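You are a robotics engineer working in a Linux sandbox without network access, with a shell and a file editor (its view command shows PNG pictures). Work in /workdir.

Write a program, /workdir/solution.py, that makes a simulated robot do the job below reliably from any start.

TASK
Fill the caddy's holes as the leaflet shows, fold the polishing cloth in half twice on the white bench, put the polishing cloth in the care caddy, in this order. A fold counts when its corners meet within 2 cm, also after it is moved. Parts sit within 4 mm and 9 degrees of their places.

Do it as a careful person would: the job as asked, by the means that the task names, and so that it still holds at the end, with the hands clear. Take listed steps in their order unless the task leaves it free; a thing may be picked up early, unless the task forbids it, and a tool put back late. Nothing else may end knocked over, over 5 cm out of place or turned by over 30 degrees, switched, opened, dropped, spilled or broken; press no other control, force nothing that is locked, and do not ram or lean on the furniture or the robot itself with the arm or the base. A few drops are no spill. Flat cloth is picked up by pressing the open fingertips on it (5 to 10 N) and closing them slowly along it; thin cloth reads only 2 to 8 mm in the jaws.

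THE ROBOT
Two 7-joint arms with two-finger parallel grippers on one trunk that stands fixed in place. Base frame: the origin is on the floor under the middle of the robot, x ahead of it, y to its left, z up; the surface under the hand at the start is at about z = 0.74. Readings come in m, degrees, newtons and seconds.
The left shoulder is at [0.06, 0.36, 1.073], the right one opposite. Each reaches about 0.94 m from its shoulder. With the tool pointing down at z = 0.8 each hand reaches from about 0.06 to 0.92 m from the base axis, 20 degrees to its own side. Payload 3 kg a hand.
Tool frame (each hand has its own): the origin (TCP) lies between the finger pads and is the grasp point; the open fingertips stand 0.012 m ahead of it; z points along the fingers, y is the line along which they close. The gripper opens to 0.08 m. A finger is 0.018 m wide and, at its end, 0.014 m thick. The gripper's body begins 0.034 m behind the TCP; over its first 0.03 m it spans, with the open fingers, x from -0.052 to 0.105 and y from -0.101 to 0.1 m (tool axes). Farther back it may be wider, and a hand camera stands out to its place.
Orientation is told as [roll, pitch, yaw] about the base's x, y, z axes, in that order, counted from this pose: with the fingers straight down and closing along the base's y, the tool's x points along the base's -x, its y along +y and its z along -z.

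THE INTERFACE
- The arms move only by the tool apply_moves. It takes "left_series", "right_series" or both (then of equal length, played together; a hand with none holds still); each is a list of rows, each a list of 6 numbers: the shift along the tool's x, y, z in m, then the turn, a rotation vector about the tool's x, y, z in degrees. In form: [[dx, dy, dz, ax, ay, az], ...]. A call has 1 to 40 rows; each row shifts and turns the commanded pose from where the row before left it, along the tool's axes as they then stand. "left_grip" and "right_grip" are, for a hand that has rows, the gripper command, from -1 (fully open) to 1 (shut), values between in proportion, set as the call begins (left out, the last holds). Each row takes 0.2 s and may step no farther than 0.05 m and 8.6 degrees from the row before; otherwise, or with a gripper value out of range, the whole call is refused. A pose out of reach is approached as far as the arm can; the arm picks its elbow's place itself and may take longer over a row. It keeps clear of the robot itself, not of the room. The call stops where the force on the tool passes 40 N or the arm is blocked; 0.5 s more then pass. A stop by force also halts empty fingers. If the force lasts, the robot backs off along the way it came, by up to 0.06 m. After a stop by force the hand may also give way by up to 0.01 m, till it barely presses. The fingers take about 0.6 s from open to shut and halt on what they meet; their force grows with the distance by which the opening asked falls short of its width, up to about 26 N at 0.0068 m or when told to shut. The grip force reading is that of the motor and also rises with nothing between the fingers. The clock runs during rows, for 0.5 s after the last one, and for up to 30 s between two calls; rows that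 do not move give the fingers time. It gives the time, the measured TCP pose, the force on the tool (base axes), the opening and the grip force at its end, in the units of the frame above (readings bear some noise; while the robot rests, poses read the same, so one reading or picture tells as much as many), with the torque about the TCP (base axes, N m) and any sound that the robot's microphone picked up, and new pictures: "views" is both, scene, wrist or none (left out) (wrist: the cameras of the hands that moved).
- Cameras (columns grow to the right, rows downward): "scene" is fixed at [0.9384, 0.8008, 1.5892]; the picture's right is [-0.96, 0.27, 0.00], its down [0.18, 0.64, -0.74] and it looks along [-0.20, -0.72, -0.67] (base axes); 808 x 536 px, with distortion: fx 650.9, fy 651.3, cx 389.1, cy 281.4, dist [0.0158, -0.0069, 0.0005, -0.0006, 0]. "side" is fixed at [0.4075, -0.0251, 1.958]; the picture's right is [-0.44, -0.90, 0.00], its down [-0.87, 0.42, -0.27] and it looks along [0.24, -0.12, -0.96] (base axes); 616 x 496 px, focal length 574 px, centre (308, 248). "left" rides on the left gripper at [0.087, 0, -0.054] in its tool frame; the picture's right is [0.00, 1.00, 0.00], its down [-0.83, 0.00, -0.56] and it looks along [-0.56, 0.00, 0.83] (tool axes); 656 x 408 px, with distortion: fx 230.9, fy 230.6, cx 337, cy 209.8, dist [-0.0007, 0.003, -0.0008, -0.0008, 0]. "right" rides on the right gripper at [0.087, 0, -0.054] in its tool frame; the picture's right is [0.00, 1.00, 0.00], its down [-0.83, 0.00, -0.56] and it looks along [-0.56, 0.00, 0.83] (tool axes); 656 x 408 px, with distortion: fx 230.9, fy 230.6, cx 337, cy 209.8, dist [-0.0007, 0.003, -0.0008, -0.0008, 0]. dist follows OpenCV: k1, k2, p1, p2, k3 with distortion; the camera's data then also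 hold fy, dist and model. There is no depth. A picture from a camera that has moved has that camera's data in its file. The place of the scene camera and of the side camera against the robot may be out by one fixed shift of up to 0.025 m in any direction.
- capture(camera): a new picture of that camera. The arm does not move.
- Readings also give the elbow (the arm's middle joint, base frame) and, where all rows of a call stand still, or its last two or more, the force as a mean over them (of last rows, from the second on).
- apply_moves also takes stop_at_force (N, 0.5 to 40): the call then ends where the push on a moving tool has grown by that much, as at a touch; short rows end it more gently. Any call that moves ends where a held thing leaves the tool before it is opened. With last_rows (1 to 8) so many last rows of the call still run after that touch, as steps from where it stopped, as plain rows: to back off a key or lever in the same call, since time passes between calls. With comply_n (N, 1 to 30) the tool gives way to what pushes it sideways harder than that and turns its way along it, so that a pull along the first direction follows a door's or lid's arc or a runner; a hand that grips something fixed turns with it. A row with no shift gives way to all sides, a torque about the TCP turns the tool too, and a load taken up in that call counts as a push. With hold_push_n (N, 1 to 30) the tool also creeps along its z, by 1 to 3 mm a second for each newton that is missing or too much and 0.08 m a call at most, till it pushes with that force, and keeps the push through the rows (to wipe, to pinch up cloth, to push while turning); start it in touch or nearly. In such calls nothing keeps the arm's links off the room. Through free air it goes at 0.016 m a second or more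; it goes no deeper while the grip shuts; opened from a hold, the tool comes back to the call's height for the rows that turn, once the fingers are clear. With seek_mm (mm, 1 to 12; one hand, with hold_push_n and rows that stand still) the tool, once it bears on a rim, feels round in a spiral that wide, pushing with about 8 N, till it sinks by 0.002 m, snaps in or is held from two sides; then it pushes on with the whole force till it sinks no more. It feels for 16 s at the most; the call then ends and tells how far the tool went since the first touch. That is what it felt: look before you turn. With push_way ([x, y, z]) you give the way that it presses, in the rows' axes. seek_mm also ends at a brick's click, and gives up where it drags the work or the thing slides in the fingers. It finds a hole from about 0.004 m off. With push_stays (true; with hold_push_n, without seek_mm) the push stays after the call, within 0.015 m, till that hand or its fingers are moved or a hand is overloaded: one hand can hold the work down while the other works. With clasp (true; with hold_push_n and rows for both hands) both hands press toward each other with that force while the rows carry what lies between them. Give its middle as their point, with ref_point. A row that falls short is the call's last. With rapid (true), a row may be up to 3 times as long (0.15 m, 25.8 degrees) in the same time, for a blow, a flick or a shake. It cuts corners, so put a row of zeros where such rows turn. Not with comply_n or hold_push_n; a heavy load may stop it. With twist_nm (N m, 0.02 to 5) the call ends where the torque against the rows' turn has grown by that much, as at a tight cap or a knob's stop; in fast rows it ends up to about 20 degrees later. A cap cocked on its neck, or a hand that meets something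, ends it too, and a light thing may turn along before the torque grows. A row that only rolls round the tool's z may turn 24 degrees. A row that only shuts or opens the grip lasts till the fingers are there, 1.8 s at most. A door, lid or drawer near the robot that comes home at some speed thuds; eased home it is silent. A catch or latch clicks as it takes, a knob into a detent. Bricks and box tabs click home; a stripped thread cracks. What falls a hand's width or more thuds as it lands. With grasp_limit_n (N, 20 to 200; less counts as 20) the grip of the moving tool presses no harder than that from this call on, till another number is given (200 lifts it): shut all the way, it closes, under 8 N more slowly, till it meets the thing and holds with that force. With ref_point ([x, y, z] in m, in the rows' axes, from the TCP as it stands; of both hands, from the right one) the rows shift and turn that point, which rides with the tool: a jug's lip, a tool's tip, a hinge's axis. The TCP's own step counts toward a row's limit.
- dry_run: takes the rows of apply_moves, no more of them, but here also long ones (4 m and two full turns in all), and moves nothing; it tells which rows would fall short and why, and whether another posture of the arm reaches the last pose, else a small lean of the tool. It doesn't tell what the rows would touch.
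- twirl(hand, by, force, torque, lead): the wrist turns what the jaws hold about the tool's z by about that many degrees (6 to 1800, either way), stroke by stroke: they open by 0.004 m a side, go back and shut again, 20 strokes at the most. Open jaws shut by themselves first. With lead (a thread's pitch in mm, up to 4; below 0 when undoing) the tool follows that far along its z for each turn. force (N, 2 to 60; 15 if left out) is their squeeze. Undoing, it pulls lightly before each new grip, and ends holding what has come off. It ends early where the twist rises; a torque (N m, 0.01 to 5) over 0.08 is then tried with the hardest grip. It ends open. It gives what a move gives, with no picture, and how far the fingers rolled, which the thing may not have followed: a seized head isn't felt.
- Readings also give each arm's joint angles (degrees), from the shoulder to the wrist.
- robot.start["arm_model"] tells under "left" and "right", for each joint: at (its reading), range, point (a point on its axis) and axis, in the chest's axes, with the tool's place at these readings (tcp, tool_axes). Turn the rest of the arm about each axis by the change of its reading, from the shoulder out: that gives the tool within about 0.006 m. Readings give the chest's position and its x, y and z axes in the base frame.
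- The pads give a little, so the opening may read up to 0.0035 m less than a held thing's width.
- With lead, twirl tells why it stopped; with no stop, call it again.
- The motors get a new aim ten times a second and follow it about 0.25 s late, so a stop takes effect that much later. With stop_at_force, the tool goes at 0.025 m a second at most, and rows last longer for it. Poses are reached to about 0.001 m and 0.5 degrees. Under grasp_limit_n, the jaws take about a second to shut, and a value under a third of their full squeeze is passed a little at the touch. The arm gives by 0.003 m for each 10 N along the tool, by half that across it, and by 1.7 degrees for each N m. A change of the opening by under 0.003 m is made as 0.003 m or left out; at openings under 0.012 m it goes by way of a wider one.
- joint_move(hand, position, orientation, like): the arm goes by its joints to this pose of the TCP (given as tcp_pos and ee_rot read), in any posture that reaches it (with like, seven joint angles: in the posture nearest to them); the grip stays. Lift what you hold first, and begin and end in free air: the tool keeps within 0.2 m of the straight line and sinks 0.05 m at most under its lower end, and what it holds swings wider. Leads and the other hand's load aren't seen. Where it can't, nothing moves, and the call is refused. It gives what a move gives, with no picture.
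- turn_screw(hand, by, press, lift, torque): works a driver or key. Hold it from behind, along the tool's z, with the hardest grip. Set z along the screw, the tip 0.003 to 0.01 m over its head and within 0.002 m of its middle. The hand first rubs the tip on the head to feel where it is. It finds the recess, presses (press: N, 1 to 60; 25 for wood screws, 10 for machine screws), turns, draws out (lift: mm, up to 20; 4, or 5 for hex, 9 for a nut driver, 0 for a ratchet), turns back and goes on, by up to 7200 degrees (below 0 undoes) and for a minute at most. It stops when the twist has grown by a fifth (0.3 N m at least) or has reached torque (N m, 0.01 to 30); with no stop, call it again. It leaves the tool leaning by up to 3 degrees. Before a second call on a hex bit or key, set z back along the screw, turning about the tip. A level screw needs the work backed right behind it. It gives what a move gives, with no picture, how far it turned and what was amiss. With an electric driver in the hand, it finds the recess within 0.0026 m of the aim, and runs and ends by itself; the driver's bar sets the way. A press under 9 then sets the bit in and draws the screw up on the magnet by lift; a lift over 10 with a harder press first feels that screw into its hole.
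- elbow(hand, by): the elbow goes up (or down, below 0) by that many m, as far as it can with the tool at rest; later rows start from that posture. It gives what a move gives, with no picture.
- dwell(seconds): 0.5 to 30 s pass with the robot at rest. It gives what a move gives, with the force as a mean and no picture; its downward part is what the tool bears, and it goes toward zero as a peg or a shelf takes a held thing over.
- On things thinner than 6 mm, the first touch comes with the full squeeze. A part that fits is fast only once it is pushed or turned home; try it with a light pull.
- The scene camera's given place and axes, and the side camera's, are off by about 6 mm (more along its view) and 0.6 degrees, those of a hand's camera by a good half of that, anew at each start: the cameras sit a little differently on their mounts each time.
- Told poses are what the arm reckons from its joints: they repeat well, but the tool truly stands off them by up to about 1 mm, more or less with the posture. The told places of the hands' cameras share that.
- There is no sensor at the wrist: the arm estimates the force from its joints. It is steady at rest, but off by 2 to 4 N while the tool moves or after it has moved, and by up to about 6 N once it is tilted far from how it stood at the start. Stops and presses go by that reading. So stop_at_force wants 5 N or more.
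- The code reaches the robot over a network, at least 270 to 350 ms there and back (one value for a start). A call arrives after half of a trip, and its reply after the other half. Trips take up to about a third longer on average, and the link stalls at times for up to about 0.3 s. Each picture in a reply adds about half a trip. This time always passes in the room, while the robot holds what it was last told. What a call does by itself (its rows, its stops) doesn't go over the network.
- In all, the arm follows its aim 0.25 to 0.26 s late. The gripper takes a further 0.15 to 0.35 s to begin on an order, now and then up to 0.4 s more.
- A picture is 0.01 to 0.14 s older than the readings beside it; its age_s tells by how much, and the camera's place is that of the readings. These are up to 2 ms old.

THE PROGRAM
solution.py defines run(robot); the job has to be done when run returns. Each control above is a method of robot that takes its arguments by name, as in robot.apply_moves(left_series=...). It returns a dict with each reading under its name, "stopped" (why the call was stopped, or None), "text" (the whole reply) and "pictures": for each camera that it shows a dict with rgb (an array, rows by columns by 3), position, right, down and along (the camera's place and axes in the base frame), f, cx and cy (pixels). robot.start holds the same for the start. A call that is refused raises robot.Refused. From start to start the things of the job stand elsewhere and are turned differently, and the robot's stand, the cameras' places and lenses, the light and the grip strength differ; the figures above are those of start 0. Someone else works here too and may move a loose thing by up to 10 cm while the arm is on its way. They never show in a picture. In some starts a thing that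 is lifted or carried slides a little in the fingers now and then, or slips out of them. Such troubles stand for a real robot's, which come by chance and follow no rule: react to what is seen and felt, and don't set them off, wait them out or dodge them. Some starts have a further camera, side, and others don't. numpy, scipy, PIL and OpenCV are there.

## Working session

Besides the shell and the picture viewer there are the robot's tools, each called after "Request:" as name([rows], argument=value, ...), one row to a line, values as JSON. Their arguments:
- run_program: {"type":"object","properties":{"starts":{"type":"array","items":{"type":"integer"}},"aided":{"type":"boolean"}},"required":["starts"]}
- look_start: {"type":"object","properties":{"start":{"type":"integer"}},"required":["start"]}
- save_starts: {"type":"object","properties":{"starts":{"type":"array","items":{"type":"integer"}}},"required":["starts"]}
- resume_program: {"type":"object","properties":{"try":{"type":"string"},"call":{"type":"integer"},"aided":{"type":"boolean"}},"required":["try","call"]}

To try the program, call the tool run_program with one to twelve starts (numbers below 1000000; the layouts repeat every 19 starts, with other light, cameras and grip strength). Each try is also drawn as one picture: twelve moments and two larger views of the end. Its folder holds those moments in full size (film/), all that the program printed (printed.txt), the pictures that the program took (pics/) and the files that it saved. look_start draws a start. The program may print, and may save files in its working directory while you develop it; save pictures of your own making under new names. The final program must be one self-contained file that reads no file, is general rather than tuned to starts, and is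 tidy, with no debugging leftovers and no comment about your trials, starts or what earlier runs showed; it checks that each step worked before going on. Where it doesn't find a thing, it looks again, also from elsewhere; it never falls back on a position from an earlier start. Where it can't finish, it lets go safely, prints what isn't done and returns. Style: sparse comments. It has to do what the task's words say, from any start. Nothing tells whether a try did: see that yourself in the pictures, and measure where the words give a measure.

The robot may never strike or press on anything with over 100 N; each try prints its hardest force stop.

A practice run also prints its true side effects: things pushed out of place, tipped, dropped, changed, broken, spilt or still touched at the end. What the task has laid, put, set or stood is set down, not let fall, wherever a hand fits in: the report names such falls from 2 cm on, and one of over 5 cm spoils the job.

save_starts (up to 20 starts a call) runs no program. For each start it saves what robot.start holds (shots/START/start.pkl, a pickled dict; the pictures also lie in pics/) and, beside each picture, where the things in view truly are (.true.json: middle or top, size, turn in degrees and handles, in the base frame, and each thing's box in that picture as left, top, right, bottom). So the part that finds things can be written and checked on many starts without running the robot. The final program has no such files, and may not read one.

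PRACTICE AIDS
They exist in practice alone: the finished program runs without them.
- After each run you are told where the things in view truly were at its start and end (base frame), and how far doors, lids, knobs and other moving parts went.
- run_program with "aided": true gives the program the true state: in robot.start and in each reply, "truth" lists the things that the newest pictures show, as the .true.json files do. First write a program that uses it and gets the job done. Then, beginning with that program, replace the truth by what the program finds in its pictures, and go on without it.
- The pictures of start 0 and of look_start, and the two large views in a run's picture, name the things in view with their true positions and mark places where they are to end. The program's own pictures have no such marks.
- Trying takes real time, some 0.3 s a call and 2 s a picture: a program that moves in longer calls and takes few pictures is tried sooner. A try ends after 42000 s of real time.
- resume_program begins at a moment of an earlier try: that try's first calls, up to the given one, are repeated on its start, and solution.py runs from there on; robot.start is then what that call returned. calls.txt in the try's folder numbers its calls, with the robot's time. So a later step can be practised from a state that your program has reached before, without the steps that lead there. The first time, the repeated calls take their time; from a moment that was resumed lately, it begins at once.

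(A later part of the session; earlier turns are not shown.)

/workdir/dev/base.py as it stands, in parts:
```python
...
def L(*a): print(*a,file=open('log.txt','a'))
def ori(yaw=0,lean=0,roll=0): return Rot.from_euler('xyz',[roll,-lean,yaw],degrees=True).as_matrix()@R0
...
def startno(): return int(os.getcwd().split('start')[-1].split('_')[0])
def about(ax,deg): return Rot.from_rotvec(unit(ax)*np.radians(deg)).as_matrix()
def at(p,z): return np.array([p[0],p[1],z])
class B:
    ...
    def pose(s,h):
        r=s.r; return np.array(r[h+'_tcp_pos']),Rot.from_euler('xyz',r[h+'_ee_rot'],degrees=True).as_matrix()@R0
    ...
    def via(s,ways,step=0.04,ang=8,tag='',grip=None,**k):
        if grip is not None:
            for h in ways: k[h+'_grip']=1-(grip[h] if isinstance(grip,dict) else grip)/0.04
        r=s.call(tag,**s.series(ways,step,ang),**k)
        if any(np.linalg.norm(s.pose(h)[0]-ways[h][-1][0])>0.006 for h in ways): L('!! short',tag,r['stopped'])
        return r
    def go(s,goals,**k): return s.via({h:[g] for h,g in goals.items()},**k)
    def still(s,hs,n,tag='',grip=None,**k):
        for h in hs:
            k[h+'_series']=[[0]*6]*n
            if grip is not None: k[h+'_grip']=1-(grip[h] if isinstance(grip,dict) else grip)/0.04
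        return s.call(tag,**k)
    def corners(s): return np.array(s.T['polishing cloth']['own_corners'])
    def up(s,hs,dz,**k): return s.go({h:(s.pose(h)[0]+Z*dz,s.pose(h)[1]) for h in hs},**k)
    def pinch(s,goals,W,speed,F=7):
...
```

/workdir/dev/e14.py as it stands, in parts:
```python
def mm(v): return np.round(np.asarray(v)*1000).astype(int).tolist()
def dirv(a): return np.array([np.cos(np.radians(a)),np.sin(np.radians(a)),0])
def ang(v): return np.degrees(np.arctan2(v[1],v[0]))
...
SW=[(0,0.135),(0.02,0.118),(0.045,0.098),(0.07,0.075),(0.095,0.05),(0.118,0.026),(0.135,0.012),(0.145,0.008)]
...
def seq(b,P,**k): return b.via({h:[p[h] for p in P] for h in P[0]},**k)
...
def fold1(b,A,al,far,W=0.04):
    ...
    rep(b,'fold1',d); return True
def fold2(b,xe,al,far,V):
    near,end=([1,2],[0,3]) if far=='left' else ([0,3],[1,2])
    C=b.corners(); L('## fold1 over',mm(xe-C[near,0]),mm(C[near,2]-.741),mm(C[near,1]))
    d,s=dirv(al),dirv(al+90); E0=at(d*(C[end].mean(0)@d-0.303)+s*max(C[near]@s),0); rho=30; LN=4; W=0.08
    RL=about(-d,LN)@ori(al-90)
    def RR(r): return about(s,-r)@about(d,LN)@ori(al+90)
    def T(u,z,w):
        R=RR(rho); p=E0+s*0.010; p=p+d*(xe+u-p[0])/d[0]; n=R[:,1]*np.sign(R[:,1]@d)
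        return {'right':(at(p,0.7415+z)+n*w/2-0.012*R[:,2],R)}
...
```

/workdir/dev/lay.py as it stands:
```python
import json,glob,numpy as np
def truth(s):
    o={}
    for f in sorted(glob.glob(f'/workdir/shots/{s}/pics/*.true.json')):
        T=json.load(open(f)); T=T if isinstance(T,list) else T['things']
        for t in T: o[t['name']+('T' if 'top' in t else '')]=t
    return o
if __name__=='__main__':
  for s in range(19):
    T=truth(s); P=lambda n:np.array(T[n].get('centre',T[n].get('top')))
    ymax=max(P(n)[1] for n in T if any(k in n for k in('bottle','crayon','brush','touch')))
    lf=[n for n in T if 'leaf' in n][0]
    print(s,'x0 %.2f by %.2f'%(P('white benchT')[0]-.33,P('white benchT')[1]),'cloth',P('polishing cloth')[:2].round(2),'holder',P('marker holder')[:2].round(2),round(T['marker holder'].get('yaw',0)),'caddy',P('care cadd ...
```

View /workdir/runs/016_start44/film.png

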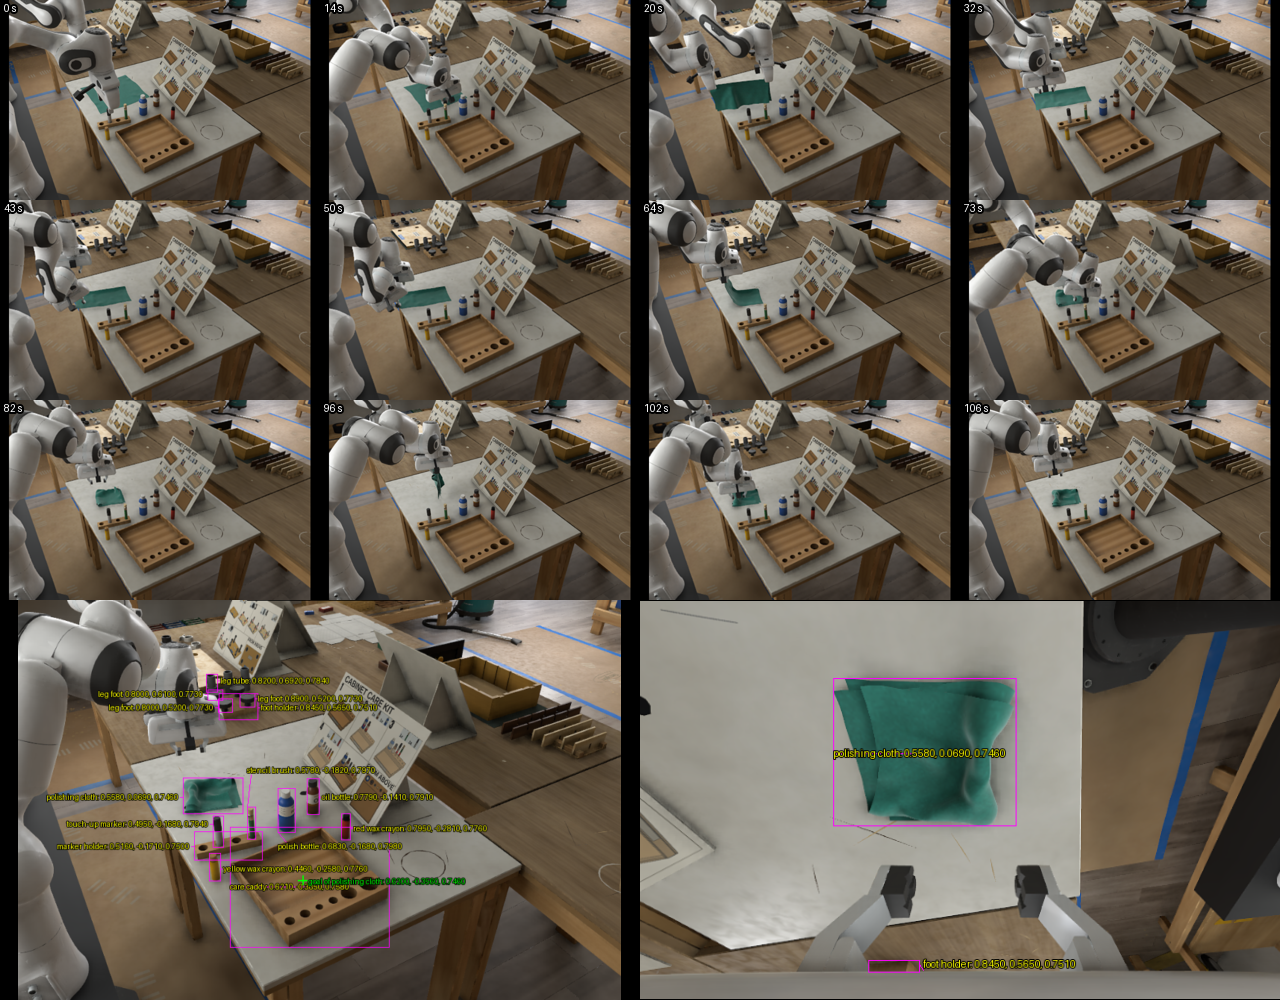

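```bash
cd /workdir
python3 - <<'EOF'
s=open('/workdir/dev/e14.py').read()
head=s[:s.index('def fold2')]
open('/workdir/dev/e15.py','w').write(head+'''
RHO=30
def RR(al,r,ln): return about(dirv(al+90),-r)@about(dirv(al),ln)@ori(al+90)
def scoop(b,xe,y,al,ln,other={}):
    R=RR(al,RHO,ln); d=dirv(al); n=R[:,1]*np.sign(R[:,1]@d); W=0.08
    def T(u,z,w): return {'right':(np.array([xe+u,y+u*np.tan(np.radians(al)),0.7415+z])+n*w/2-0.012*R[:,2],R)}
    b.go({**other,**T(-0.05,0.1,W)},grip={'left':0.04,'right':W},views='wrist')
    seq(b,[T(-0.045,0.03,W),T(-0.034,-0.005,W),T(-0.022,-0.026,W)],step=0.015,tag='low',views='wrist')
    seq(b,[T(-0.007,-0.025,W),T(-0.006,0.001,W)],step=0.005,views='wrist',tag='scoop')
    for w in (0.062,0.044,0.026): seq(b,[T(-0.006,0.001,w)],step=0.004,grip=w,tag='part')
    b.still(['right'],1,grip=0.013); b.still(['right'],3,grip=0,views='wrist',tag='shut')
    return T(-0.006,0.001,0.026)['right'][0]+0.012*R[:,2]
def fold2(b,xe,al,V):
    near,end=[1,2],[0,3]; LN=V['ln']
    C=b.corners(); L('## fold1 over',mm(xe-C[near,0]),mm(C[near,2]-.741),mm(C[near,1]))
    d,s=dirv(al),dirv(al+90); E0=at(d*(C[end].mean(0)@d-0.303)+s*max(C[near]@s),0)
    RL=lambda a:about(-dirv(a),3)@ori(a-90)
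    cl=E0+s*0.128+d*V['pin']; p=E0+s*0.010
    j=scoop(b,xe,p[1]+(xe-p[0])*d[1]/d[0],al,LN,{'left':(at(cl+s*0.04,0.88),RL(al))})
    ins={'right':(j-E0)@d,'left':V['pin']+0.02}
    b.pinch({'left':(cl,RL(al))},{'left':0.04},3,7)
    L('# held',[round(b.r[h+'_grip_width']*1000,1) for h in H],mm(ins['right']),mm(b.corners()[near,2]-.741))
    if min(b.r[h+'_grip_width'] for h in H)<0.0006: return
    def P(u,z,th,r,a=0,y=E0[1]):
        d,s=dirv(a),dirv(a+90); t=d*np.cos(np.radians(th))+Z*np.sin(np.radians(th)); o={}
        for h,R,off,low in (('left',RL(a),0.128-V['in'],0.014),('right',RR(a,r,LN),0.010,0.012)):
            p=np.array([xe,y,0.7415+z])+d*u+s*off-t*ins[h]; p[2]=max(p[2],0.7415+low); o[h]=(p-0.012*R[:,2],R)
        return o
    u0=E0[0]-xe; rr=V['rho']
    seq(b,[P(u0+u,z,th,r,al*k) for u,z,th,r,k in [(0.003,0.03,155,RHO,1),(0.012,0.07,135,25,1),(0.03,0.12,120,20,1),(0.04,0.17,108,15,1),(0.04,0.22,100,10,1),(0.03,0.27,95,rr,.8),(0.015,0.325,90,rr,.4),(-0.012,0.325,90,rr,0)]]+[P(-0.03,0.325,90,rr)]*5,step=0.025,views='both',tag='lift')
    C=b.corners(); L('## hang',mm(C-[xe,E0[1],.741]))
    uf=V['uf']
    seq(b,[P(u,z,th,rr) for u,z,th in [(-0.03,0.26,90),(0,0.255,90),(0.03,0.235,85),(0.07,0.2,80),(0.11,0.17,70),(0.15,0.145,60),(0.19,0.125,52),(uf,0.115,48)]],step=0.02,views='both',tag='out')
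    C=b.corners(); L('## out',mm(C[end]-[xe,E0[1],.741])); y=C[end,1].max(); v=V['v2']
    way=[(0.19,0.13,65),(0.15,0.14,85),(0.115,0.135,100),(0.08,0.115,115),(0.05,0.09,128),(0.025,0.062,140),(0.005,0.035,155),(-0.012,0.018,170),(-0.018,0.011,180)]
    seq(b,[P(u+0.018-v,z,th,rr+(V['land']-rr)*k/8,0,E0[1]+(y-E0[1])*min(1,k/3)) for k,(u,z,th) in enumerate(way)],step=0.02,views='wrist',tag='back')
    L('## laid',mm(b.corners()-[xe,y,.741]))
    b.still(H,4,grip={'left':0.045,'right':0.07},views='wrist')
    (pl,Rl),(pr,Rr)=b.pose('left'),b.pose('right')
    b.via({'left':[(pl+Z*0.06,Rl),(pl+[0.03,0.04,0.13],Rl)],'right':[(pr+[-0.02,0,0.05],Rr),(pr+[-0.02,-0.02,0.11],Rr)]},step=0.025,views='both')
    b.go({'left':(np.array([0.55,0.5,1.0]),ori(-60))},views='scene')
    C=b.corners(); L('## fold2',mm(C-[xe,y,.741]),b.T['polishing cloth']['top_z'],'D',mm(spread(C))); return True
def spread(C): return max(np.linalg.norm(a-c) for a in C for c in C)
def move(b,xe,V):
    C=b.corners()
    if spread(C)>0.045: return
    off=V['off']; j=scoop(b,xe,C[:,1].max()+off,0,0); C=b.corners()
    L('# held',[b.r['right_grip_width']*1000],mm(C-j),'D',mm(spread(C)))
    if b.r['right_grip_width']<0.001: return
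    tip=lambda p,R:(p-0.012*R[:,2],R)
    b.via({'right':[tip(j+[u,0,z],RR(0,r,0)) for u,z,r in [(0.005,0.025,28),(0.02,0.06,22),(0.05,0.1,12),(0.07,0.135,4),(0.08,0.17,0),(0.08,0.3,0)]]},step=0.025,views='both')
    C=b.corners(); L('## hung',mm(C-b.pose('right')[0]),'D',mm(spread(C)))
    t=b.T['care caddyT']; c=np.array(t['top']); row=dirv(t['yaw']+90); yw=ang(row); yw+=360*(yw<-100); R=ori(yw)
    d=-R[:,1]*np.sign(RR(0,0,0)[0,1])*-1; n=0.125
    G=c-row*(0.075-off)-d*(0.075-0.02)
    p0=b.pose('right')[0]; S=at(G+d*n,p0[2])
    b.via({'right':[(p0+(S-p0)*u,ori(90+(yw-90)*u)) for u in (.25,.5,.75,1)]+[(S,R)]*3},step=0.03,views='wrist')
    b.via({'right':[tip(at(G+d*n*(1-u/0.145),0.7475+max(0.007,z*n/0.131)),R) for u,z in SW]},step=0.02,views='wrist')
    C=b.corners(); L('## down',mm([(q-C[0])@np.c_[d,row,Z] for q in C]),'D',mm(spread(C)))
    b.still(['right'],3,grip=0.04,views='wrist'); b.up(['right'],0.08,step=0.02,views='wrist'); b.up(['right'],0.08,views='both')
    C=b.corners(); T=b.T['polishing cloth']; L('## moved',mm([(q-C[0])@np.c_[d,row,Z] for q in C]),T['top_z'],T['lies_open'],'D',mm(spread(C)))
D={'al':-12,'v':.020,'pin':.024,'ln':10,'rho':5,'uf':.228,'v2':.018,'land':30,'off':.04,'in':.002}
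VAR=[{},dict(off=.015,uf=.222,v2=.024),dict(off=.07,land=10,ln=5),dict(al=-6,pin=.032,off=.03,rho=15,v=.018),dict(off=.05,uf=.234,v2=.016,pin=.028),dict(al=0,pin=.042,v=.017,off=.025,**{'in':.005})]
def run(robot):
    b=B(robot); V={**D,**VAR[startno()//19%6]}; L(V)
    try:
        xe=b.T['white benchT']['top'][0]-0.36; A=np.array([xe-V['v'],b.T['marker holder']['centre'][1]+0.155-0.2*np.sin(np.radians(V['al'])),0])
        if fold1(b,A,V['al'],'left') and fold2(b,xe,V['al'],V): move(b,xe,V)
    except Exception:
        import traceback; L('!! crash',traceback.format_exc())
''')
EOF
cat dev/base.py dev/e15.py > solution.py; sed -i 's/if spread(C)>0.045: return/if spread(C)>0.045 and not os.getcwd().startswith("\/tmp"): return/' solution.py; python3 dev/fake.py 6 | sed -e 's/F \[.*//' | cut -c1-110 | tail -34; python3 - <<'EOF'
import numpy as np
exec(open('/workdir/solution.py').read())
R=RR(0,0,0); print(R, ori(-87)); 
EOF
```

```text
lift l [0.37, 0.1875, 1.0345] [0.0, -3.0, -90.0] 
lift r [0.369, 0.0688, 0.9445] [-5.1, -10.0, 90.9] 
## hang [[70, 182, 0], [85, -120, 0], [389, -110, 0], [373, 191, 0]]
out l [0.5986, 0.1875, 0.8358] [0.0, -3.0, -90.0] 
out r [0.5374, 0.0688, 0.7688] [-5.1, -10.0, 90.9] 
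## out [[70, 182, 0], [373, 191, 0]]
back l [0.426, 0.3786, 0.7675] [0.0, -3.0, -90.0] 
back r [0.5099, 0.2599, 0.7637] [-30.4, -8.6, 95.0] 
## laid [[70, -9, 0], [85, -311, 0], [389, -301, 0], [373, 0, 0]]
 l [0.426, 0.3786, 0.7675] [0.0, -3.0, -90.0] 
 r [0.5099, 0.2599, 0.7637] [-30.4, -8.6, 95.0] 
 l [0.456, 0.4186, 0.8975] [0.0, -3.0, -90.0] 
 r [0.4899, 0.2399, 0.8737] [-30.4, -8.6, 95.0] 
 l [0.55, 0.5, 1.0] [0.0, 0.0, -60.0] 
## fold2 [[70, -9, 0], [85, -311, 0], [389, -301, 0], [373, 0, 0]] 0.743 D 432
 r [0.3786, 0.292, 0.8719] [-30.0, 0.0, 90.0] 
low r [0.4066, 0.292, 0.7459] [-30.0, 0.0, 90.0] 
scoop r [0.4226, 0.292, 0.7729] [-30.0, 0.0, 90.0] 
part r [0.4148, 0.292, 0.7684] [-30.0, 0.0, 90.0] 
part r [0.4071, 0.292, 0.7639] [-30.0, 0.0, 90.0] 
part r [0.3993, 0.292, 0.7594] [-30.0, 0.0, 90.0] 
 r [0.3993, 0.292, 0.7594] [-30.0, 0.0, 90.0] 
shut r [0.3993, 0.292, 0.7594] [-30.0, 0.0, 90.0] 
# held [2.0] [[65, -49, -8], [80, -351, -8], [384, -341, -8], [368, -40, -8]] D 432
 r [0.4853, 0.292, 1.061] [0.0, 0.0, 90.0] 
## hung [[-15, -49, -320], [0, -351, -320], [304, -341, -320], [288, -40, -320]] D 432
 r [0.5483, -0.3247, 1.061] [0.0, 0.0, -87.0] 
 r [0.6731, -0.3182, 0.7671] [0.0, 0.0, -87.0] 
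## down [[0, 0, 0], [1, 302, 0], [-303, 308, 0], [-303, 7, 0]] D 432
 r [0.6731, -0.3182, 0.7671] [0.0, 0.0, -87.0] 
 r [0.6731, -0.3182, 0.8471] [0.0, 0.0, -87.0] 
 r [0.6731, -0.3182, 0.9271] [0.0, 0.0, -87.0] 
## moved [[0, 0, 0], [1, 302, 0], [-303, 308, 0], [-303, 7, 0]] 0.743 1.0 D 432

[[-0. -1.  0.]
 [-1.  0.  0.]
 [ 0.  0. -1.]] [[-0.0523  0.9986  0.    ]
 [ 0.9986  0.0523  0.    ]
 [ 0.      0.     -1.    ]]
```

Request:
run_program(starts=[1,20,39,58,77,96,6,25,44,63,82,101], aided=true)

```text
start 1: the program ran to its end; ended at 124 s after 47 calls; force stops 0; side effects: none; picture: runs/017_start1/film.png
truly, at the start (base frame, m): care caddy middle [0.578, -0.296, 0.758], turned -93.0 degrees; polish bottle middle [0.764, -0.227, 0.798], turned 81.0 degrees; oil bottle middle [0.773, -0.066, 0.791], turned -161.0 degrees; yellow wax crayon middle [0.415, -0.097, 0.776], turned 7.0 degrees; touch-up marker middle [0.584, -0.1, 0.794], turned -78.0 degrees; red wax crayon middle [0.666, -0.023, 0.776], turned 59.0 degrees; stencil brush middle [0.666, -0.082, 0.797], turned -78.0 degrees; polishing cloth middle [0.609, 0.206, 0.74], its own corners [[0.468, 0.377, 0.741], [0.439, 0.076, 0.741], [0.741, 0.042, 0.741], [0.769, 0.342, 0.741]], 100% lying open; white bench top [0.71, -0.015, 0.74], turned -90.0 degrees; care caddy top [0.548, -0.294, 0.746], turned -93.0 degrees; marker holder middle [0.604, -0.096, 0.75], turned -78.0 degrees; care kit leaflet middle [0.934, -0.02, 0.873], turned -94.0 degrees
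truly, at the end (base frame, m): care caddy middle [0.578, -0.296, 0.758], turned -93.0 degrees; polish bottle middle [0.764, -0.227, 0.798], turned 81.0 degrees; oil bottle middle [0.773, -0.066, 0.791], turned -161.0 degrees; yellow wax crayon middle [0.415, -0.097, 0.776], turned 7.0 degrees; touch-up marker middle [0.584, -0.1, 0.794], turned -78.0 degrees; red wax crayon middle [0.666, -0.023, 0.776], turned 59.0 degrees; stencil brush middle [0.666, -0.082, 0.797], turned -78.0 degrees; polishing cloth middle [0.533, -0.282, 0.75], its own corners [[0.472, -0.196, 0.747], [0.475, -0.208, 0.749], [0.471, -0.208, 0.75], [0.479, -0.201, 0.747]], 27% lying open; white bench top [0.71, -0.015, 0.74], turned -90.0 degrees; care caddy top [0.548, -0.294, 0.746], turned -93.0 degrees; marker holder middle [0.604, -0.096, 0.75], turned -78.0 degrees; leg foot middle [0.75, 0.62, 0.773], turned -90.0 degrees; leg foot middle [0.75, 0.71, 0.773], turned -90.0 degrees; leg foot middle [0.84, 0.62, 0.773], turned -90.0 degrees; foot holder middle [0.795, 0.665, 0.751], turned -90.0 degrees; leg tube middle [0.7, 0.792, 0.784], turned -90.0 degrees

start 20: the program ran to its end; ended at 58 s after 27 calls; force stops 4, the hardest at 40 N; side effects: care cloth is still touched; picture: runs/017_start20/film.png
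truly, at the start (base frame, m): care caddy middle [0.578, -0.296, 0.758], turned -93.0 degrees; polish bottle middle [0.764, -0.227, 0.798], turned 81.0 degrees; oil bottle middle [0.773, -0.066, 0.791], turned -161.0 degrees; yellow wax crayon middle [0.415, -0.097, 0.776], turned 7.0 degrees; touch-up marker middle [0.584, -0.1, 0.794], turned -78.0 degrees; red wax crayon middle [0.666, -0.023, 0.776], turned 59.0 degrees; stencil brush middle [0.666, -0.082, 0.797], turned -78.0 degrees; polishing cloth middle [0.609, 0.206, 0.74], its own corners [[0.468, 0.377, 0.741], [0.439, 0.076, 0.741], [0.741, 0.042, 0.741], [0.769, 0.342, 0.741]], 100% lying open; white bench top [0.71, -0.015, 0.74], turned -90.0 degrees; care caddy top [0.548, -0.294, 0.746], turned -93.0 degrees; marker holder middle [0.604, -0.096, 0.75], turned -78.0 degrees
truly, at the end (base frame, m): care caddy middle [0.578, -0.296, 0.758], turned -93.0 degrees; polish bottle middle [0.764, -0.227, 0.798], turned 81.0 degrees; oil bottle middle [0.773, -0.066, 0.791], turned -161.0 degrees; yellow wax crayon middle [0.415, -0.097, 0.776], turned 7.0 degrees; touch-up marker middle [0.584, -0.1, 0.794], turned -78.0 degrees; red wax crayon middle [0.666, -0.023, 0.776], turned 59.0 degrees; stencil brush middle [0.666, -0.082, 0.797], turned -78.0 degrees; polishing cloth middle [0.482, 0.144, 0.742], its own corners [[0.626, 0.049, 0.741], [0.347, 0.1, 0.764], [0.342, 0.098, 0.773], [0.617, 0.052, 0.743]], 50% lying open; white bench top [0.71, -0.015, 0.74], turned -90.0 degrees; care caddy top [0.548, -0.294, 0.746], turned -93.0 degrees; marker holder middle [0.604, -0.096, 0.75], turned -78.0 degrees

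start 39: the program ran to its end; ended at 123 s after 47 calls; force stops 2, the hardest at 40 N; side effects: none; picture: runs/017_start39/film.png
truly, at the start (base frame, m): care caddy middle [0.578, -0.296, 0.758], turned -93.0 degrees; polish bottle middle [0.764, -0.227, 0.798], turned 81.0 degrees; oil bottle middle [0.773, -0.066, 0.791], turned -161.0 degrees; yellow wax crayon middle [0.415, -0.097, 0.776], turned 7.0 degrees; touch-up marker middle [0.584, -0.1, 0.794], turned -78.0 degrees; red wax crayon middle [0.666, -0.023, 0.776], turned 59.0 degrees; stencil brush middle [0.666, -0.082, 0.797], turned -78.0 degrees; polishing cloth middle [0.609, 0.206, 0.74], its own corners [[0.468, 0.377, 0.741], [0.439, 0.076, 0.741], [0.741, 0.042, 0.741], [0.769, 0.342, 0.741]], 100% lying open; white bench top [0.71, -0.015, 0.74], turned -90.0 degrees; care caddy top [0.548, -0.294, 0.746], turned -93.0 degrees; marker holder middle [0.604, -0.096, 0.75], turned -78.0 degrees; care kit leaflet middle [0.934, -0.02, 0.873], turned -94.0 degrees
truly, at the end (base frame, m): care caddy middle [0.578, -0.296, 0.758], turned -93.0 degrees; polish bottle middle [0.764, -0.227, 0.798], turned 81.0 degrees; oil bottle middle [0.773, -0.066, 0.791], turned -161.0 degrees; yellow wax crayon middle [0.415, -0.097, 0.776], turned 7.0 degrees; touch-up marker middle [0.584, -0.1, 0.794], turned -78.0 degrees; red wax crayon middle [0.666, -0.023, 0.776], turned 59.0 degrees; stencil brush middle [0.666, -0.082, 0.797], turned -78.0 degrees; polishing cloth middle [0.532, -0.314, 0.766], its own corners [[0.486, -0.292, 0.747], [0.535, -0.279, 0.749], [0.476, -0.242, 0.747], [0.465, -0.388, 0.747]], 22% lying open; white bench top [0.71, -0.015, 0.74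], turned -90.0 degrees; care caddy top [0.548, -0.294, 0.746], turned -93.0 degrees; marker holder middle [0.604, -0.096, 0.75], turned -78.0 degrees; leg foot middle [0.75, 0.62, 0.773], turned -90.0 degrees; leg foot middle [0.84, 0.62, 0.773], turned -90.0 degrees; foot holder middle [0.795, 0.665, 0.751], turned -90.0 degrees; leg foot middle [0.84, 0.71, 0.773], turned -90.0 degrees

start 58: the program ran to its end; ended at 63 s after 27 calls; force stops 1, the hardest at 40 N; side effects: care cloth is still touched; picture: runs/017_start58/film.png
truly, at the start (base frame, m): care caddy middle [0.578, -0.296, 0.758], turned -93.0 degrees; polish bottle middle [0.764, -0.227, 0.798], turned 81.0 degrees; oil bottle middle [0.773, -0.066, 0.791], turned -161.0 degrees; yellow wax crayon middle [0.415, -0.097, 0.776], turned 7.0 degrees; touch-up marker middle [0.584, -0.1, 0.794], turned -78.0 degrees; red wax crayon middle [0.666, -0.023, 0.776], turned 59.0 degrees; stencil brush middle [0.666, -0.082, 0.797], turned -78.0 degrees; polishing cloth middle [0.609, 0.206, 0.74], its own corners [[0.468, 0.377, 0.741], [0.439, 0.076, 0.741], [0.741, 0.042, 0.741], [0.769, 0.342, 0.741]], 100% lying open; white bench top [0.71, -0.015, 0.74], turned -90.0 degrees; care caddy top [0.548, -0.294, 0.746], turned -93.0 degrees; marker holder middle [0.604, -0.096, 0.75], turned -78.0 degrees
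truly, at the end (base frame, m): care caddy middle [0.578, -0.296, 0.758], turned -93.0 degrees; polish bottle middle [0.764, -0.227, 0.798], turned 81.0 degrees; oil bottle middle [0.773, -0.066, 0.791], turned -161.0 degrees; yellow wax crayon middle [0.415, -0.097, 0.776], turned 7.0 degrees; touch-up marker middle [0.584, -0.1, 0.794], turned -78.0 degrees; red wax crayon middle [0.666, -0.023, 0.776], turned 59.0 degrees; stencil brush middle [0.666, -0.082, 0.797], turned -78.0 degrees; polishing cloth middle [0.484, 0.137, 0.743], its own corners [[0.636, 0.055, 0.741], [0.35, 0.081, 0.763], [0.346, 0.078, 0.768], [0.624, 0.056, 0.743]], 49% lying open; white bench top [0.71, -0.015, 0.74], turned -90.0 degrees; care caddy top [0.548, -0.294, 0.746], turned -93.0 degrees; marker holder middle [0.604, -0.096, 0.75], turned -78.0 degrees

start 77: the program ran to its end; ended at 122 s after 47 calls; force stops 1, the hardest at 40 N; side effects: none; picture: runs/017_start77/film.png
truly, at the start (base frame, m): care caddy middle [0.578, -0.296, 0.758], turned -93.0 degrees; polish bottle middle [0.764, -0.227, 0.798], turned 81.0 degrees; oil bottle middle [0.773, -0.066, 0.791], turned -161.0 degrees; yellow wax crayon middle [0.415, -0.097, 0.776], turned 7.0 degrees; touch-up marker middle [0.584, -0.1, 0.794], turned -78.0 degrees; red wax crayon middle [0.666, -0.023, 0.776], turned 59.0 degrees; stencil brush middle [0.666, -0.082, 0.797], turned -78.0 degrees; polishing cloth middle [0.609, 0.206, 0.74], its own corners [[0.468, 0.377, 0.741], [0.439, 0.076, 0.741], [0.741, 0.042, 0.741], [0.769, 0.342, 0.741]], 100% lying open; white bench top [0.71, -0.015, 0.74], turned -90.0 degrees; care caddy top [0.548, -0.294, 0.746], turned -93.0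 degrees; marker holder middle [0.604, -0.096, 0.75], turned -78.0 degrees; care kit leaflet middle [0.934, -0.02, 0.873], turned -94.0 degrees
truly, at the end (base frame, m): care caddy middle [0.578, -0.296, 0.758], turned -93.0 degrees; polish bottle middle [0.764, -0.227, 0.798], turned 81.0 degrees; oil bottle middle [0.773, -0.066, 0.791], turned -161.0 degrees; yellow wax crayon middle [0.415, -0.097, 0.776], turned 7.0 degrees; touch-up marker middle [0.584, -0.1, 0.794], turned -78.0 degrees; red wax crayon middle [0.666, -0.023, 0.776], turned 59.0 degrees; stencil brush middle [0.666, -0.082, 0.797], turned -78.0 degrees; polishing cloth middle [0.543, -0.325, 0.76], its own corners [[0.529, -0.22, 0.747], [0.509, -0.353, 0.747], [0.477, -0.217, 0.749], [0.479, -0.362, 0.746]], 28% lying open; white bench top [0.71, -0.015, 0.74], turned -90.0 degrees; care caddy top [0.548, -0.294, 0.746], turned -93.0 degrees; marker holder middle [0.604, -0.096, 0.75], turned -78.0 degrees; leg foot middle [0.75, 0.62, 0.773], turned -90.0 degrees; leg foot middle [0.75, 0.71, 0.773], turned -90.0 degrees; leg foot middle [0.84, 0.62, 0.773], turned -90.0 degrees; foot holder middle [0.795, 0.665, 0.751], turned -90.0 degrees; leg tube middle [0.7, 0.792, 0.784], turned -90.0 degrees

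start 96: the program ran to its end; ended at 121 s after 47 calls; force stops 1, the hardest at 40 N; side effects: none; picture: runs/017_start96/film.png
truly, at the start (base frame, m): care caddy middle [0.578, -0.295, 0.758], turned -93.0 degrees; polish bottle middle [0.764, -0.227, 0.798], turned 81.0 degrees; oil bottle middle [0.773, -0.065, 0.791], turned -161.0 degrees; yellow wax crayon middle [0.415, -0.097, 0.776], turned 7.0 degrees; touch-up marker middle [0.584, -0.1, 0.794], turned -78.0 degrees; red wax crayon middle [0.666, -0.023, 0.776], turned 59.0 degrees; stencil brush middle [0.666, -0.082, 0.797], turned -78.0 degrees; polishing cloth middle [0.609, 0.206, 0.74], its own corners [[0.468, 0.377, 0.741], [0.439, 0.077, 0.741], [0.741, 0.042, 0.741], [0.769, 0.342, 0.741]], 100% lying open; white bench top [0.71, -0.015, 0.74], turned -90.0 degrees; care caddy top [0.548, -0.294, 0.746], turned -93.0 degrees; marker holder middle [0.604, -0.096, 0.75], turned -78.0 degrees; care kit leaflet middle [0.934, -0.019, 0.873], turned -94.0 degrees
truly, at the end (base frame, m): care caddy middle [0.578, -0.295, 0.758], turned -93.0 degrees; polish bottle middle [0.764, -0.227, 0.798], turned 81.0 degrees; oil bottle middle [0.773, -0.065, 0.791], turned -161.0 degrees; yellow wax crayon middle [0.415, -0.097, 0.776], turned 7.0 degrees; touch-up marker middle [0.584, -0.1, 0.794], turned -78.0 degrees; red wax crayon middle [0.666, -0.023, 0.776], turned 59.0 degrees; stencil brush middle [0.666, -0.082, 0.797], turned -78.0 degrees; polishing cloth middle [0.522, -0.299, 0.754], its own corners [[0.469, -0.207, 0.751], [0.473, -0.21, 0.752], [0.47, -0.212, 0.757], [0.449, -0.292, 0.747]], 26% lying open; white bench top [0.71, -0.015, 0.74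], turned -90.0 degrees; care caddy top [0.548, -0.294, 0.746], turned -93.0 degrees; marker holder middle [0.604, -0.096, 0.75], turned -78.0 degrees; leg foot middle [0.75, 0.62, 0.773], turned -90.0 degrees; leg foot middle [0.75, 0.71, 0.773], turned -90.0 degrees; leg foot middle [0.84, 0.62, 0.773], turned -90.0 degrees; foot holder middle [0.795, 0.665, 0.751], turned -90.0 degrees

start 6: the program ran to its end; ended at 83 s after 33 calls; force stops 0; side effects: care cloth on the floor; picture: runs/017_start6/film.png
truly, at the start (base frame, m): care caddy middle [0.621, -0.385, 0.758], turned -177.0 degrees; polish bottle middle [0.683, -0.169, 0.798], turned 58.0 degrees; oil bottle middle [0.779, -0.141, 0.791], turned 28.0 degrees; yellow wax crayon middle [0.446, -0.258, 0.776], turned -115.0 degrees; touch-up marker middle [0.495, -0.168, 0.794], turned -100.0 degrees; red wax crayon middle [0.795, -0.281, 0.776], turned 128.0 degrees; stencil brush middle [0.578, -0.182, 0.797], turned -100.0 degrees; polishing cloth middle [0.634, 0.094, 0.74], its own corners [[0.47, 0.243, 0.741], [0.485, -0.059, 0.741], [0.789, -0.049, 0.741], [0.773, 0.252, 0.741]], 100% lying open; white bench top [0.76, -0.115, 0.74], turned -90.0 degrees; care caddy top [0.62, -0.356, 0.746], turned -177.0 degrees; marker holder middle [0.516, -0.171, 0.75], turned -100.0 degrees
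truly, at the end (base frame, m): care caddy middle [0.621, -0.385, 0.758], turned -177.0 degrees; polish bottle middle [0.683, -0.169, 0.798], turned 58.0 degrees; oil bottle middle [0.779, -0.141, 0.791], turned 28.0 degrees; yellow wax crayon middle [0.446, -0.258, 0.776], turned -115.0 degrees; touch-up marker middle [0.495, -0.168, 0.794], turned -100.0 degrees; red wax crayon middle [0.795, -0.281, 0.776], turned 128.0 degrees; stencil brush middle [0.578, -0.182, 0.797], turned -100.0 degrees; polishing cloth middle [0.405, 0.216, 0.014], its own corners [[0.431, 0.218, 0.0], [0.399, 0.34, 0.001], [0.327, 0.125, 0.001], [0.477, 0.07, 0.001]], 38% lying open; white bench top [0.76, -0.115, 0.74], turned -90.0 degrees; care caddy top [0.62, -0.356, 0.746], turned -177.0 degrees; leg foot middle [0.8, 0.52, 0.773], turned -90.0 degrees; leg foot middle [0.8, 0.61, 0.773], turned -90.0 degrees; marker holder middle [0.516, -0.171, 0.75], turned -100.0 degrees; foot holder middle [0.845, 0.565, 0.751], turned -90.0 degrees; leg foot middle [0.89, 0.52, 0.773], turned -90.0 degrees; leg foot middle [0.89, 0.61, 0.773], turned -90.0 degrees

start 25: the program ran to its end; ended at 94 s after 33 calls; force stops 0; side effects: none; picture: runs/017_start25/film.png
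truly, at the start (base frame, m): care caddy middle [0.621, -0.385, 0.758], turned -177.0 degrees; polish bottle middle [0.683, -0.169, 0.798], turned 58.0 degrees; oil bottle middle [0.779, -0.141, 0.791], turned 28.0 degrees; yellow wax crayon middle [0.446, -0.258, 0.776], turned -115.0 degrees; touch-up marker middle [0.495, -0.168, 0.794], turned -100.0 degrees; red wax crayon middle [0.795, -0.281, 0.776], turned 128.0 degrees; stencil brush middle [0.578, -0.182, 0.797], turned -100.0 degrees; polishing cloth middle [0.634, 0.094, 0.74], its own corners [[0.47, 0.243, 0.741], [0.485, -0.059, 0.741], [0.789, -0.049, 0.741], [0.773, 0.252, 0.741]], 100% lying open; white bench top [0.76, -0.115, 0.74], turned -90.0 degrees; care caddy top [0.62, -0.356, 0.746], turned -177.0 degrees; marker holder middle [0.516, -0.171, 0.75], turned -100.0 degrees; care kit leaflet middle [0.968, -0.104, 0.873], turned -94.0 degrees
truly, at the end (base frame, m): care caddy middle [0.621, -0.385, 0.758], turned -177.0 degrees; polish bottle middle [0.683, -0.169, 0.798], turned 58.0 degrees; oil bottle middle [0.779, -0.141, 0.791], turned 28.0 degrees; yellow wax crayon middle [0.446, -0.258, 0.776], turned -115.0 degrees; touch-up marker middle [0.495, -0.168, 0.794], turned -100.0 degrees; red wax crayon middle [0.795, -0.281, 0.776], turned 128.0 degrees; stencil brush middle [0.578, -0.182, 0.797], turned -100.0 degrees; polishing cloth middle [0.437, 0.096, 0.735], its own corners [[0.399, 0.033, 0.663], [0.388, 0.035, 0.714], [0.384, 0.035, 0.714], [0.406, 0.017, 0.682]], 21% lying open; white bench top [0.76, -0.115, 0.74], turned -90.0 degrees; care caddy top [0.62, -0.356, 0.746], turned -177.0 degrees; marker holder middle [0.516, -0.171, 0.75], turned -100.0 degrees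; leg foot middle [0.8, 0.52, 0.773], turned -90.0 degrees; leg foot middle [0.8, 0.61, 0.773], turned -90.0 degrees; leg tube middle [0.75, 0.692, 0.784], turned -90.0 degrees; foot holder middle [0.845, 0.565, 0.751], turned -90.0 degrees; leg tube middle [0.82, 0.692, 0.784], turned -90.0 degrees

start 44: the program ran to its end; ended at 94 s after 33 calls; force stops 0; side effects: none; picture: runs/017_start44/film.png
truly, at the start (base frame, m): care caddy middle [0.621, -0.385, 0.758], turned -177.0 degrees; polish bottle middle [0.683, -0.168, 0.798], turned 58.0 degrees; oil bottle middle [0.779, -0.141, 0.791], turned 28.0 degrees; yellow wax crayon middle [0.446, -0.258, 0.776], turned -115.0 degrees; touch-up marker middle [0.495, -0.168, 0.794], turned -100.0 degrees; red wax crayon middle [0.795, -0.281, 0.776], turned 128.0 degrees; stencil brush middle [0.578, -0.182, 0.797], turned -100.0 degrees; polishing cloth middle [0.634, 0.094, 0.74], its own corners [[0.47, 0.243, 0.741], [0.485, -0.059, 0.741], [0.789, -0.049, 0.741], [0.773, 0.252, 0.741]], 100% lying open; white bench top [0.76, -0.115, 0.74], turned -90.0 degrees; care caddy top [0.62, -0.356, 0.746], turned -177.0 degrees; marker holder middle [0.516, -0.171, 0.75], turned -100.0 degrees
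truly, at the end (base frame, m): care caddy middle [0.621, -0.385, 0.758], turned -177.0 degrees; polish bottle middle [0.683, -0.168, 0.798], turned 58.0 degrees; oil bottle middle [0.779, -0.141, 0.791], turned 28.0 degrees; yellow wax crayon middle [0.446, -0.258, 0.776], turned -115.0 degrees; touch-up marker middle [0.495, -0.168, 0.794], turned -100.0 degrees; red wax crayon middle [0.795, -0.281, 0.776], turned 128.0 degrees; stencil brush middle [0.578, -0.182, 0.797], turned -100.0 degrees; polishing cloth middle [0.437, 0.075, 0.734], its own corners [[0.399, 0.022, 0.651], [0.383, 0.021, 0.728], [0.382, 0.004, 0.736], [0.405, 0.029, 0.655]], 22% lying open; white bench top [0.76, -0.115, 0.74], turned -90.0 degrees; care caddy top [0.62, -0.356, 0.746], turned -177.0 degrees; marker holder middle [0.516, -0.171, 0.75], turned -100.0 degrees; leg foot middle [0.8, 0.52, 0.773], turned -90.0 degrees; leg foot middle [0.8, 0.61, 0.773], turned -90.0 degrees; leg tube middle [0.75, 0.692, 0.784], turned -90.0 degrees; foot holder middle [0.845, 0.565, 0.751], turned -90.0 degrees; leg tube middle [0.82, 0.692, 0.784], turned -90.0 degrees

start 63: the program ran to its end; ended at 121 s after 47 calls; force stops 1, the hardest at 40 N; side effects: none; picture: runs/017_start63/film.png
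truly, at the start (base frame, m): care caddy middle [0.621, -0.385, 0.758], turned -177.0 degrees; polish bottle middle [0.683, -0.168, 0.798], turned 58.0 degrees; oil bottle middle [0.779, -0.141, 0.791], turned 28.0 degrees; yellow wax crayon middle [0.446, -0.258, 0.776], turned -115.0 degrees; touch-up marker middle [0.495, -0.168, 0.794], turned -100.0 degrees; red wax crayon middle [0.795, -0.281, 0.776], turned 128.0 degrees; stencil brush middle [0.578, -0.182, 0.797], turned -100.0 degrees; polishing cloth middle [0.634, 0.094, 0.74], its own corners [[0.47, 0.243, 0.741], [0.485, -0.059, 0.741], [0.789, -0.049, 0.741], [0.773, 0.252, 0.741]], 100% lying open; white bench top [0.76, -0.115, 0.74], turned -90.0 degrees; care caddy top [0.62, -0.356, 0.746], turned -177.0 degrees; marker holder middle [0.516, -0.171, 0.75], turned -100.0 degrees
truly, at the end (base frame, m): care caddy middle [0.621, -0.385, 0.758], turned -177.0 degrees; polish bottle middle [0.683, -0.168, 0.798], turned 58.0 degrees; oil bottle middle [0.779, -0.141, 0.791], turned 28.0 degrees; yellow wax crayon middle [0.446, -0.258, 0.776], turned -115.0 degrees; touch-up marker middle [0.495, -0.168, 0.794], turned -100.0 degrees; red wax crayon middle [0.795, -0.281, 0.776], turned 128.0 degrees; stencil brush middle [0.578, -0.182, 0.797], turned -100.0 degrees; polishing cloth middle [0.61, -0.34, 0.753], its own corners [[0.69, -0.274, 0.747], [0.691, -0.275, 0.747], [0.693, -0.271, 0.752], [0.618, -0.257, 0.747]], 30% lying open; white bench top [0.76, -0.115, 0.74], turned -90.0 degrees; care caddy top [0.62, -0.356, 0.746], turned -177.0 degrees; marker holder middle [0.516, -0.171, 0.75], turned -100.0 degrees; care kit leaflet middle [0.968, -0.104, 0.873], turned -94.0 degrees

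start 82: the program ran to its end; ended at 114 s after 47 calls; force stops 0; side effects: none; picture: runs/017_start82/film.png
truly, at the start (base frame, m): care caddy middle [0.621, -0.385, 0.758], turned -177.0 degrees; polish bottle middle [0.683, -0.169, 0.798], turned 58.0 degrees; oil bottle middle [0.779, -0.141, 0.791], turned 28.0 degrees; yellow wax crayon middle [0.446, -0.258, 0.776], turned -115.0 degrees; touch-up marker middle [0.495, -0.168, 0.794], turned -100.0 degrees; red wax crayon middle [0.795, -0.281, 0.776], turned 128.0 degrees; stencil brush middle [0.578, -0.182, 0.797], turned -100.0 degrees; polishing cloth middle [0.634, 0.094, 0.74], its own corners [[0.47, 0.243, 0.741], [0.485, -0.059, 0.741], [0.789, -0.049, 0.741], [0.773, 0.252, 0.741]], 100% lying open; white bench top [0.76, -0.115, 0.74], turned -90.0 degrees; care caddy top [0.62, -0.356, 0.746], turned -177.0 degrees; marker holder middle [0.516, -0.171, 0.75], turned -100.0 degrees
truly, at the end (base frame, m): care caddy middle [0.621, -0.385, 0.758], turned -177.0 degrees; polish bottle middle [0.683, -0.169, 0.798], turned 58.0 degrees; oil bottle middle [0.779, -0.141, 0.791], turned 28.0 degrees; yellow wax crayon middle [0.446, -0.258, 0.776], turned -115.0 degrees; touch-up marker middle [0.495, -0.168, 0.794], turned -100.0 degrees; red wax crayon middle [0.795, -0.281, 0.776], turned 128.0 degrees; stencil brush middle [0.578, -0.182, 0.797], turned -100.0 degrees; polishing cloth middle [0.615, -0.34, 0.754], its own corners [[0.702, -0.273, 0.747], [0.685, -0.27, 0.747], [0.69, -0.269, 0.748], [0.555, -0.261, 0.748]], 28% lying open; white bench top [0.76, -0.115, 0.74], turned -90.0 degrees; care caddy top [0.62, -0.356, 0.746], turned -177.0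 degrees; marker holder middle [0.516, -0.171, 0.75], turned -100.0 degrees; leg foot middle [0.8, 0.52, 0.773], turned -90.0 degrees; leg foot middle [0.8, 0.61, 0.773], turned -90.0 degrees; leg tube middle [0.75, 0.692, 0.784], turned -90.0 degrees; care kit leaflet middle [0.968, -0.104, 0.873], turned -94.0 degrees; foot holder middle [0.845, 0.565, 0.751], turned -90.0 degrees

start 101: the program ran to its end; ended at 121 s after 47 calls; force stops 0; side effects: none; picture: runs/017_start101/film.png
truly, at the start (base frame, m): care caddy middle [0.621, -0.385, 0.758], turned -177.0 degrees; polish bottle middle [0.683, -0.168, 0.798], turned 58.0 degrees; oil bottle middle [0.779, -0.141, 0.791], turned 28.0 degrees; yellow wax crayon middle [0.446, -0.258, 0.776], turned -115.0 degrees; touch-up marker middle [0.495, -0.168, 0.794], turned -100.0 degrees; red wax crayon middle [0.795, -0.281, 0.776], turned 128.0 degrees; stencil brush middle [0.578, -0.182, 0.797], turned -100.0 degrees; polishing cloth middle [0.634, 0.094, 0.74], its own corners [[0.47, 0.243, 0.741], [0.485, -0.059, 0.741], [0.789, -0.049, 0.741], [0.773, 0.252, 0.741]], 100% lying open; white bench top [0.76, -0.115, 0.74], turned -90.0 degrees; care caddy top [0.62, -0.356, 0.746], turned -177.0 degrees; marker holder middle [0.516, -0.171, 0.75], turned -100.0 degrees
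truly, at the end (base frame, m): care caddy middle [0.621, -0.385, 0.758], turned -177.0 degrees; polish bottle middle [0.683, -0.168, 0.798], turned 58.0 degrees; oil bottle middle [0.779, -0.141, 0.791], turned 28.0 degrees; yellow wax crayon middle [0.446, -0.258, 0.776], turned -115.0 degrees; touch-up marker middle [0.495, -0.168, 0.794], turned -100.0 degrees; red wax crayon middle [0.795, -0.281, 0.776], turned 128.0 degrees; stencil brush middle [0.573, -0.193, 0.797], turned -98.0 degrees; polishing cloth middle [0.599, -0.303, 0.76], its own corners [[0.6, -0.181, 0.752], [0.684, -0.28, 0.747], [0.674, -0.274, 0.755], [0.587, -0.187, 0.764]], 27% lying open; white bench top [0.76, -0.115, 0.74], turned -90.0 degrees; care caddy top [0.62, -0.356, 0.746], turned -177.0 degrees; marker holder middle [0.516, -0.171, 0.75], turned -100.0 degrees; leg foot middle [0.8, 0.52, 0.773], turned -90.0 degrees; leg foot middle [0.8, 0.61, 0.773], turned -90.0 degrees; leg tube middle [0.75, 0.692, 0.784], turned -90.0 degrees; care kit leaflet middle [0.968, -0.104, 0.873], turned -94.0 degrees; foot holder middle [0.845, 0.565, 0.751], turned -90.0 degrees
```

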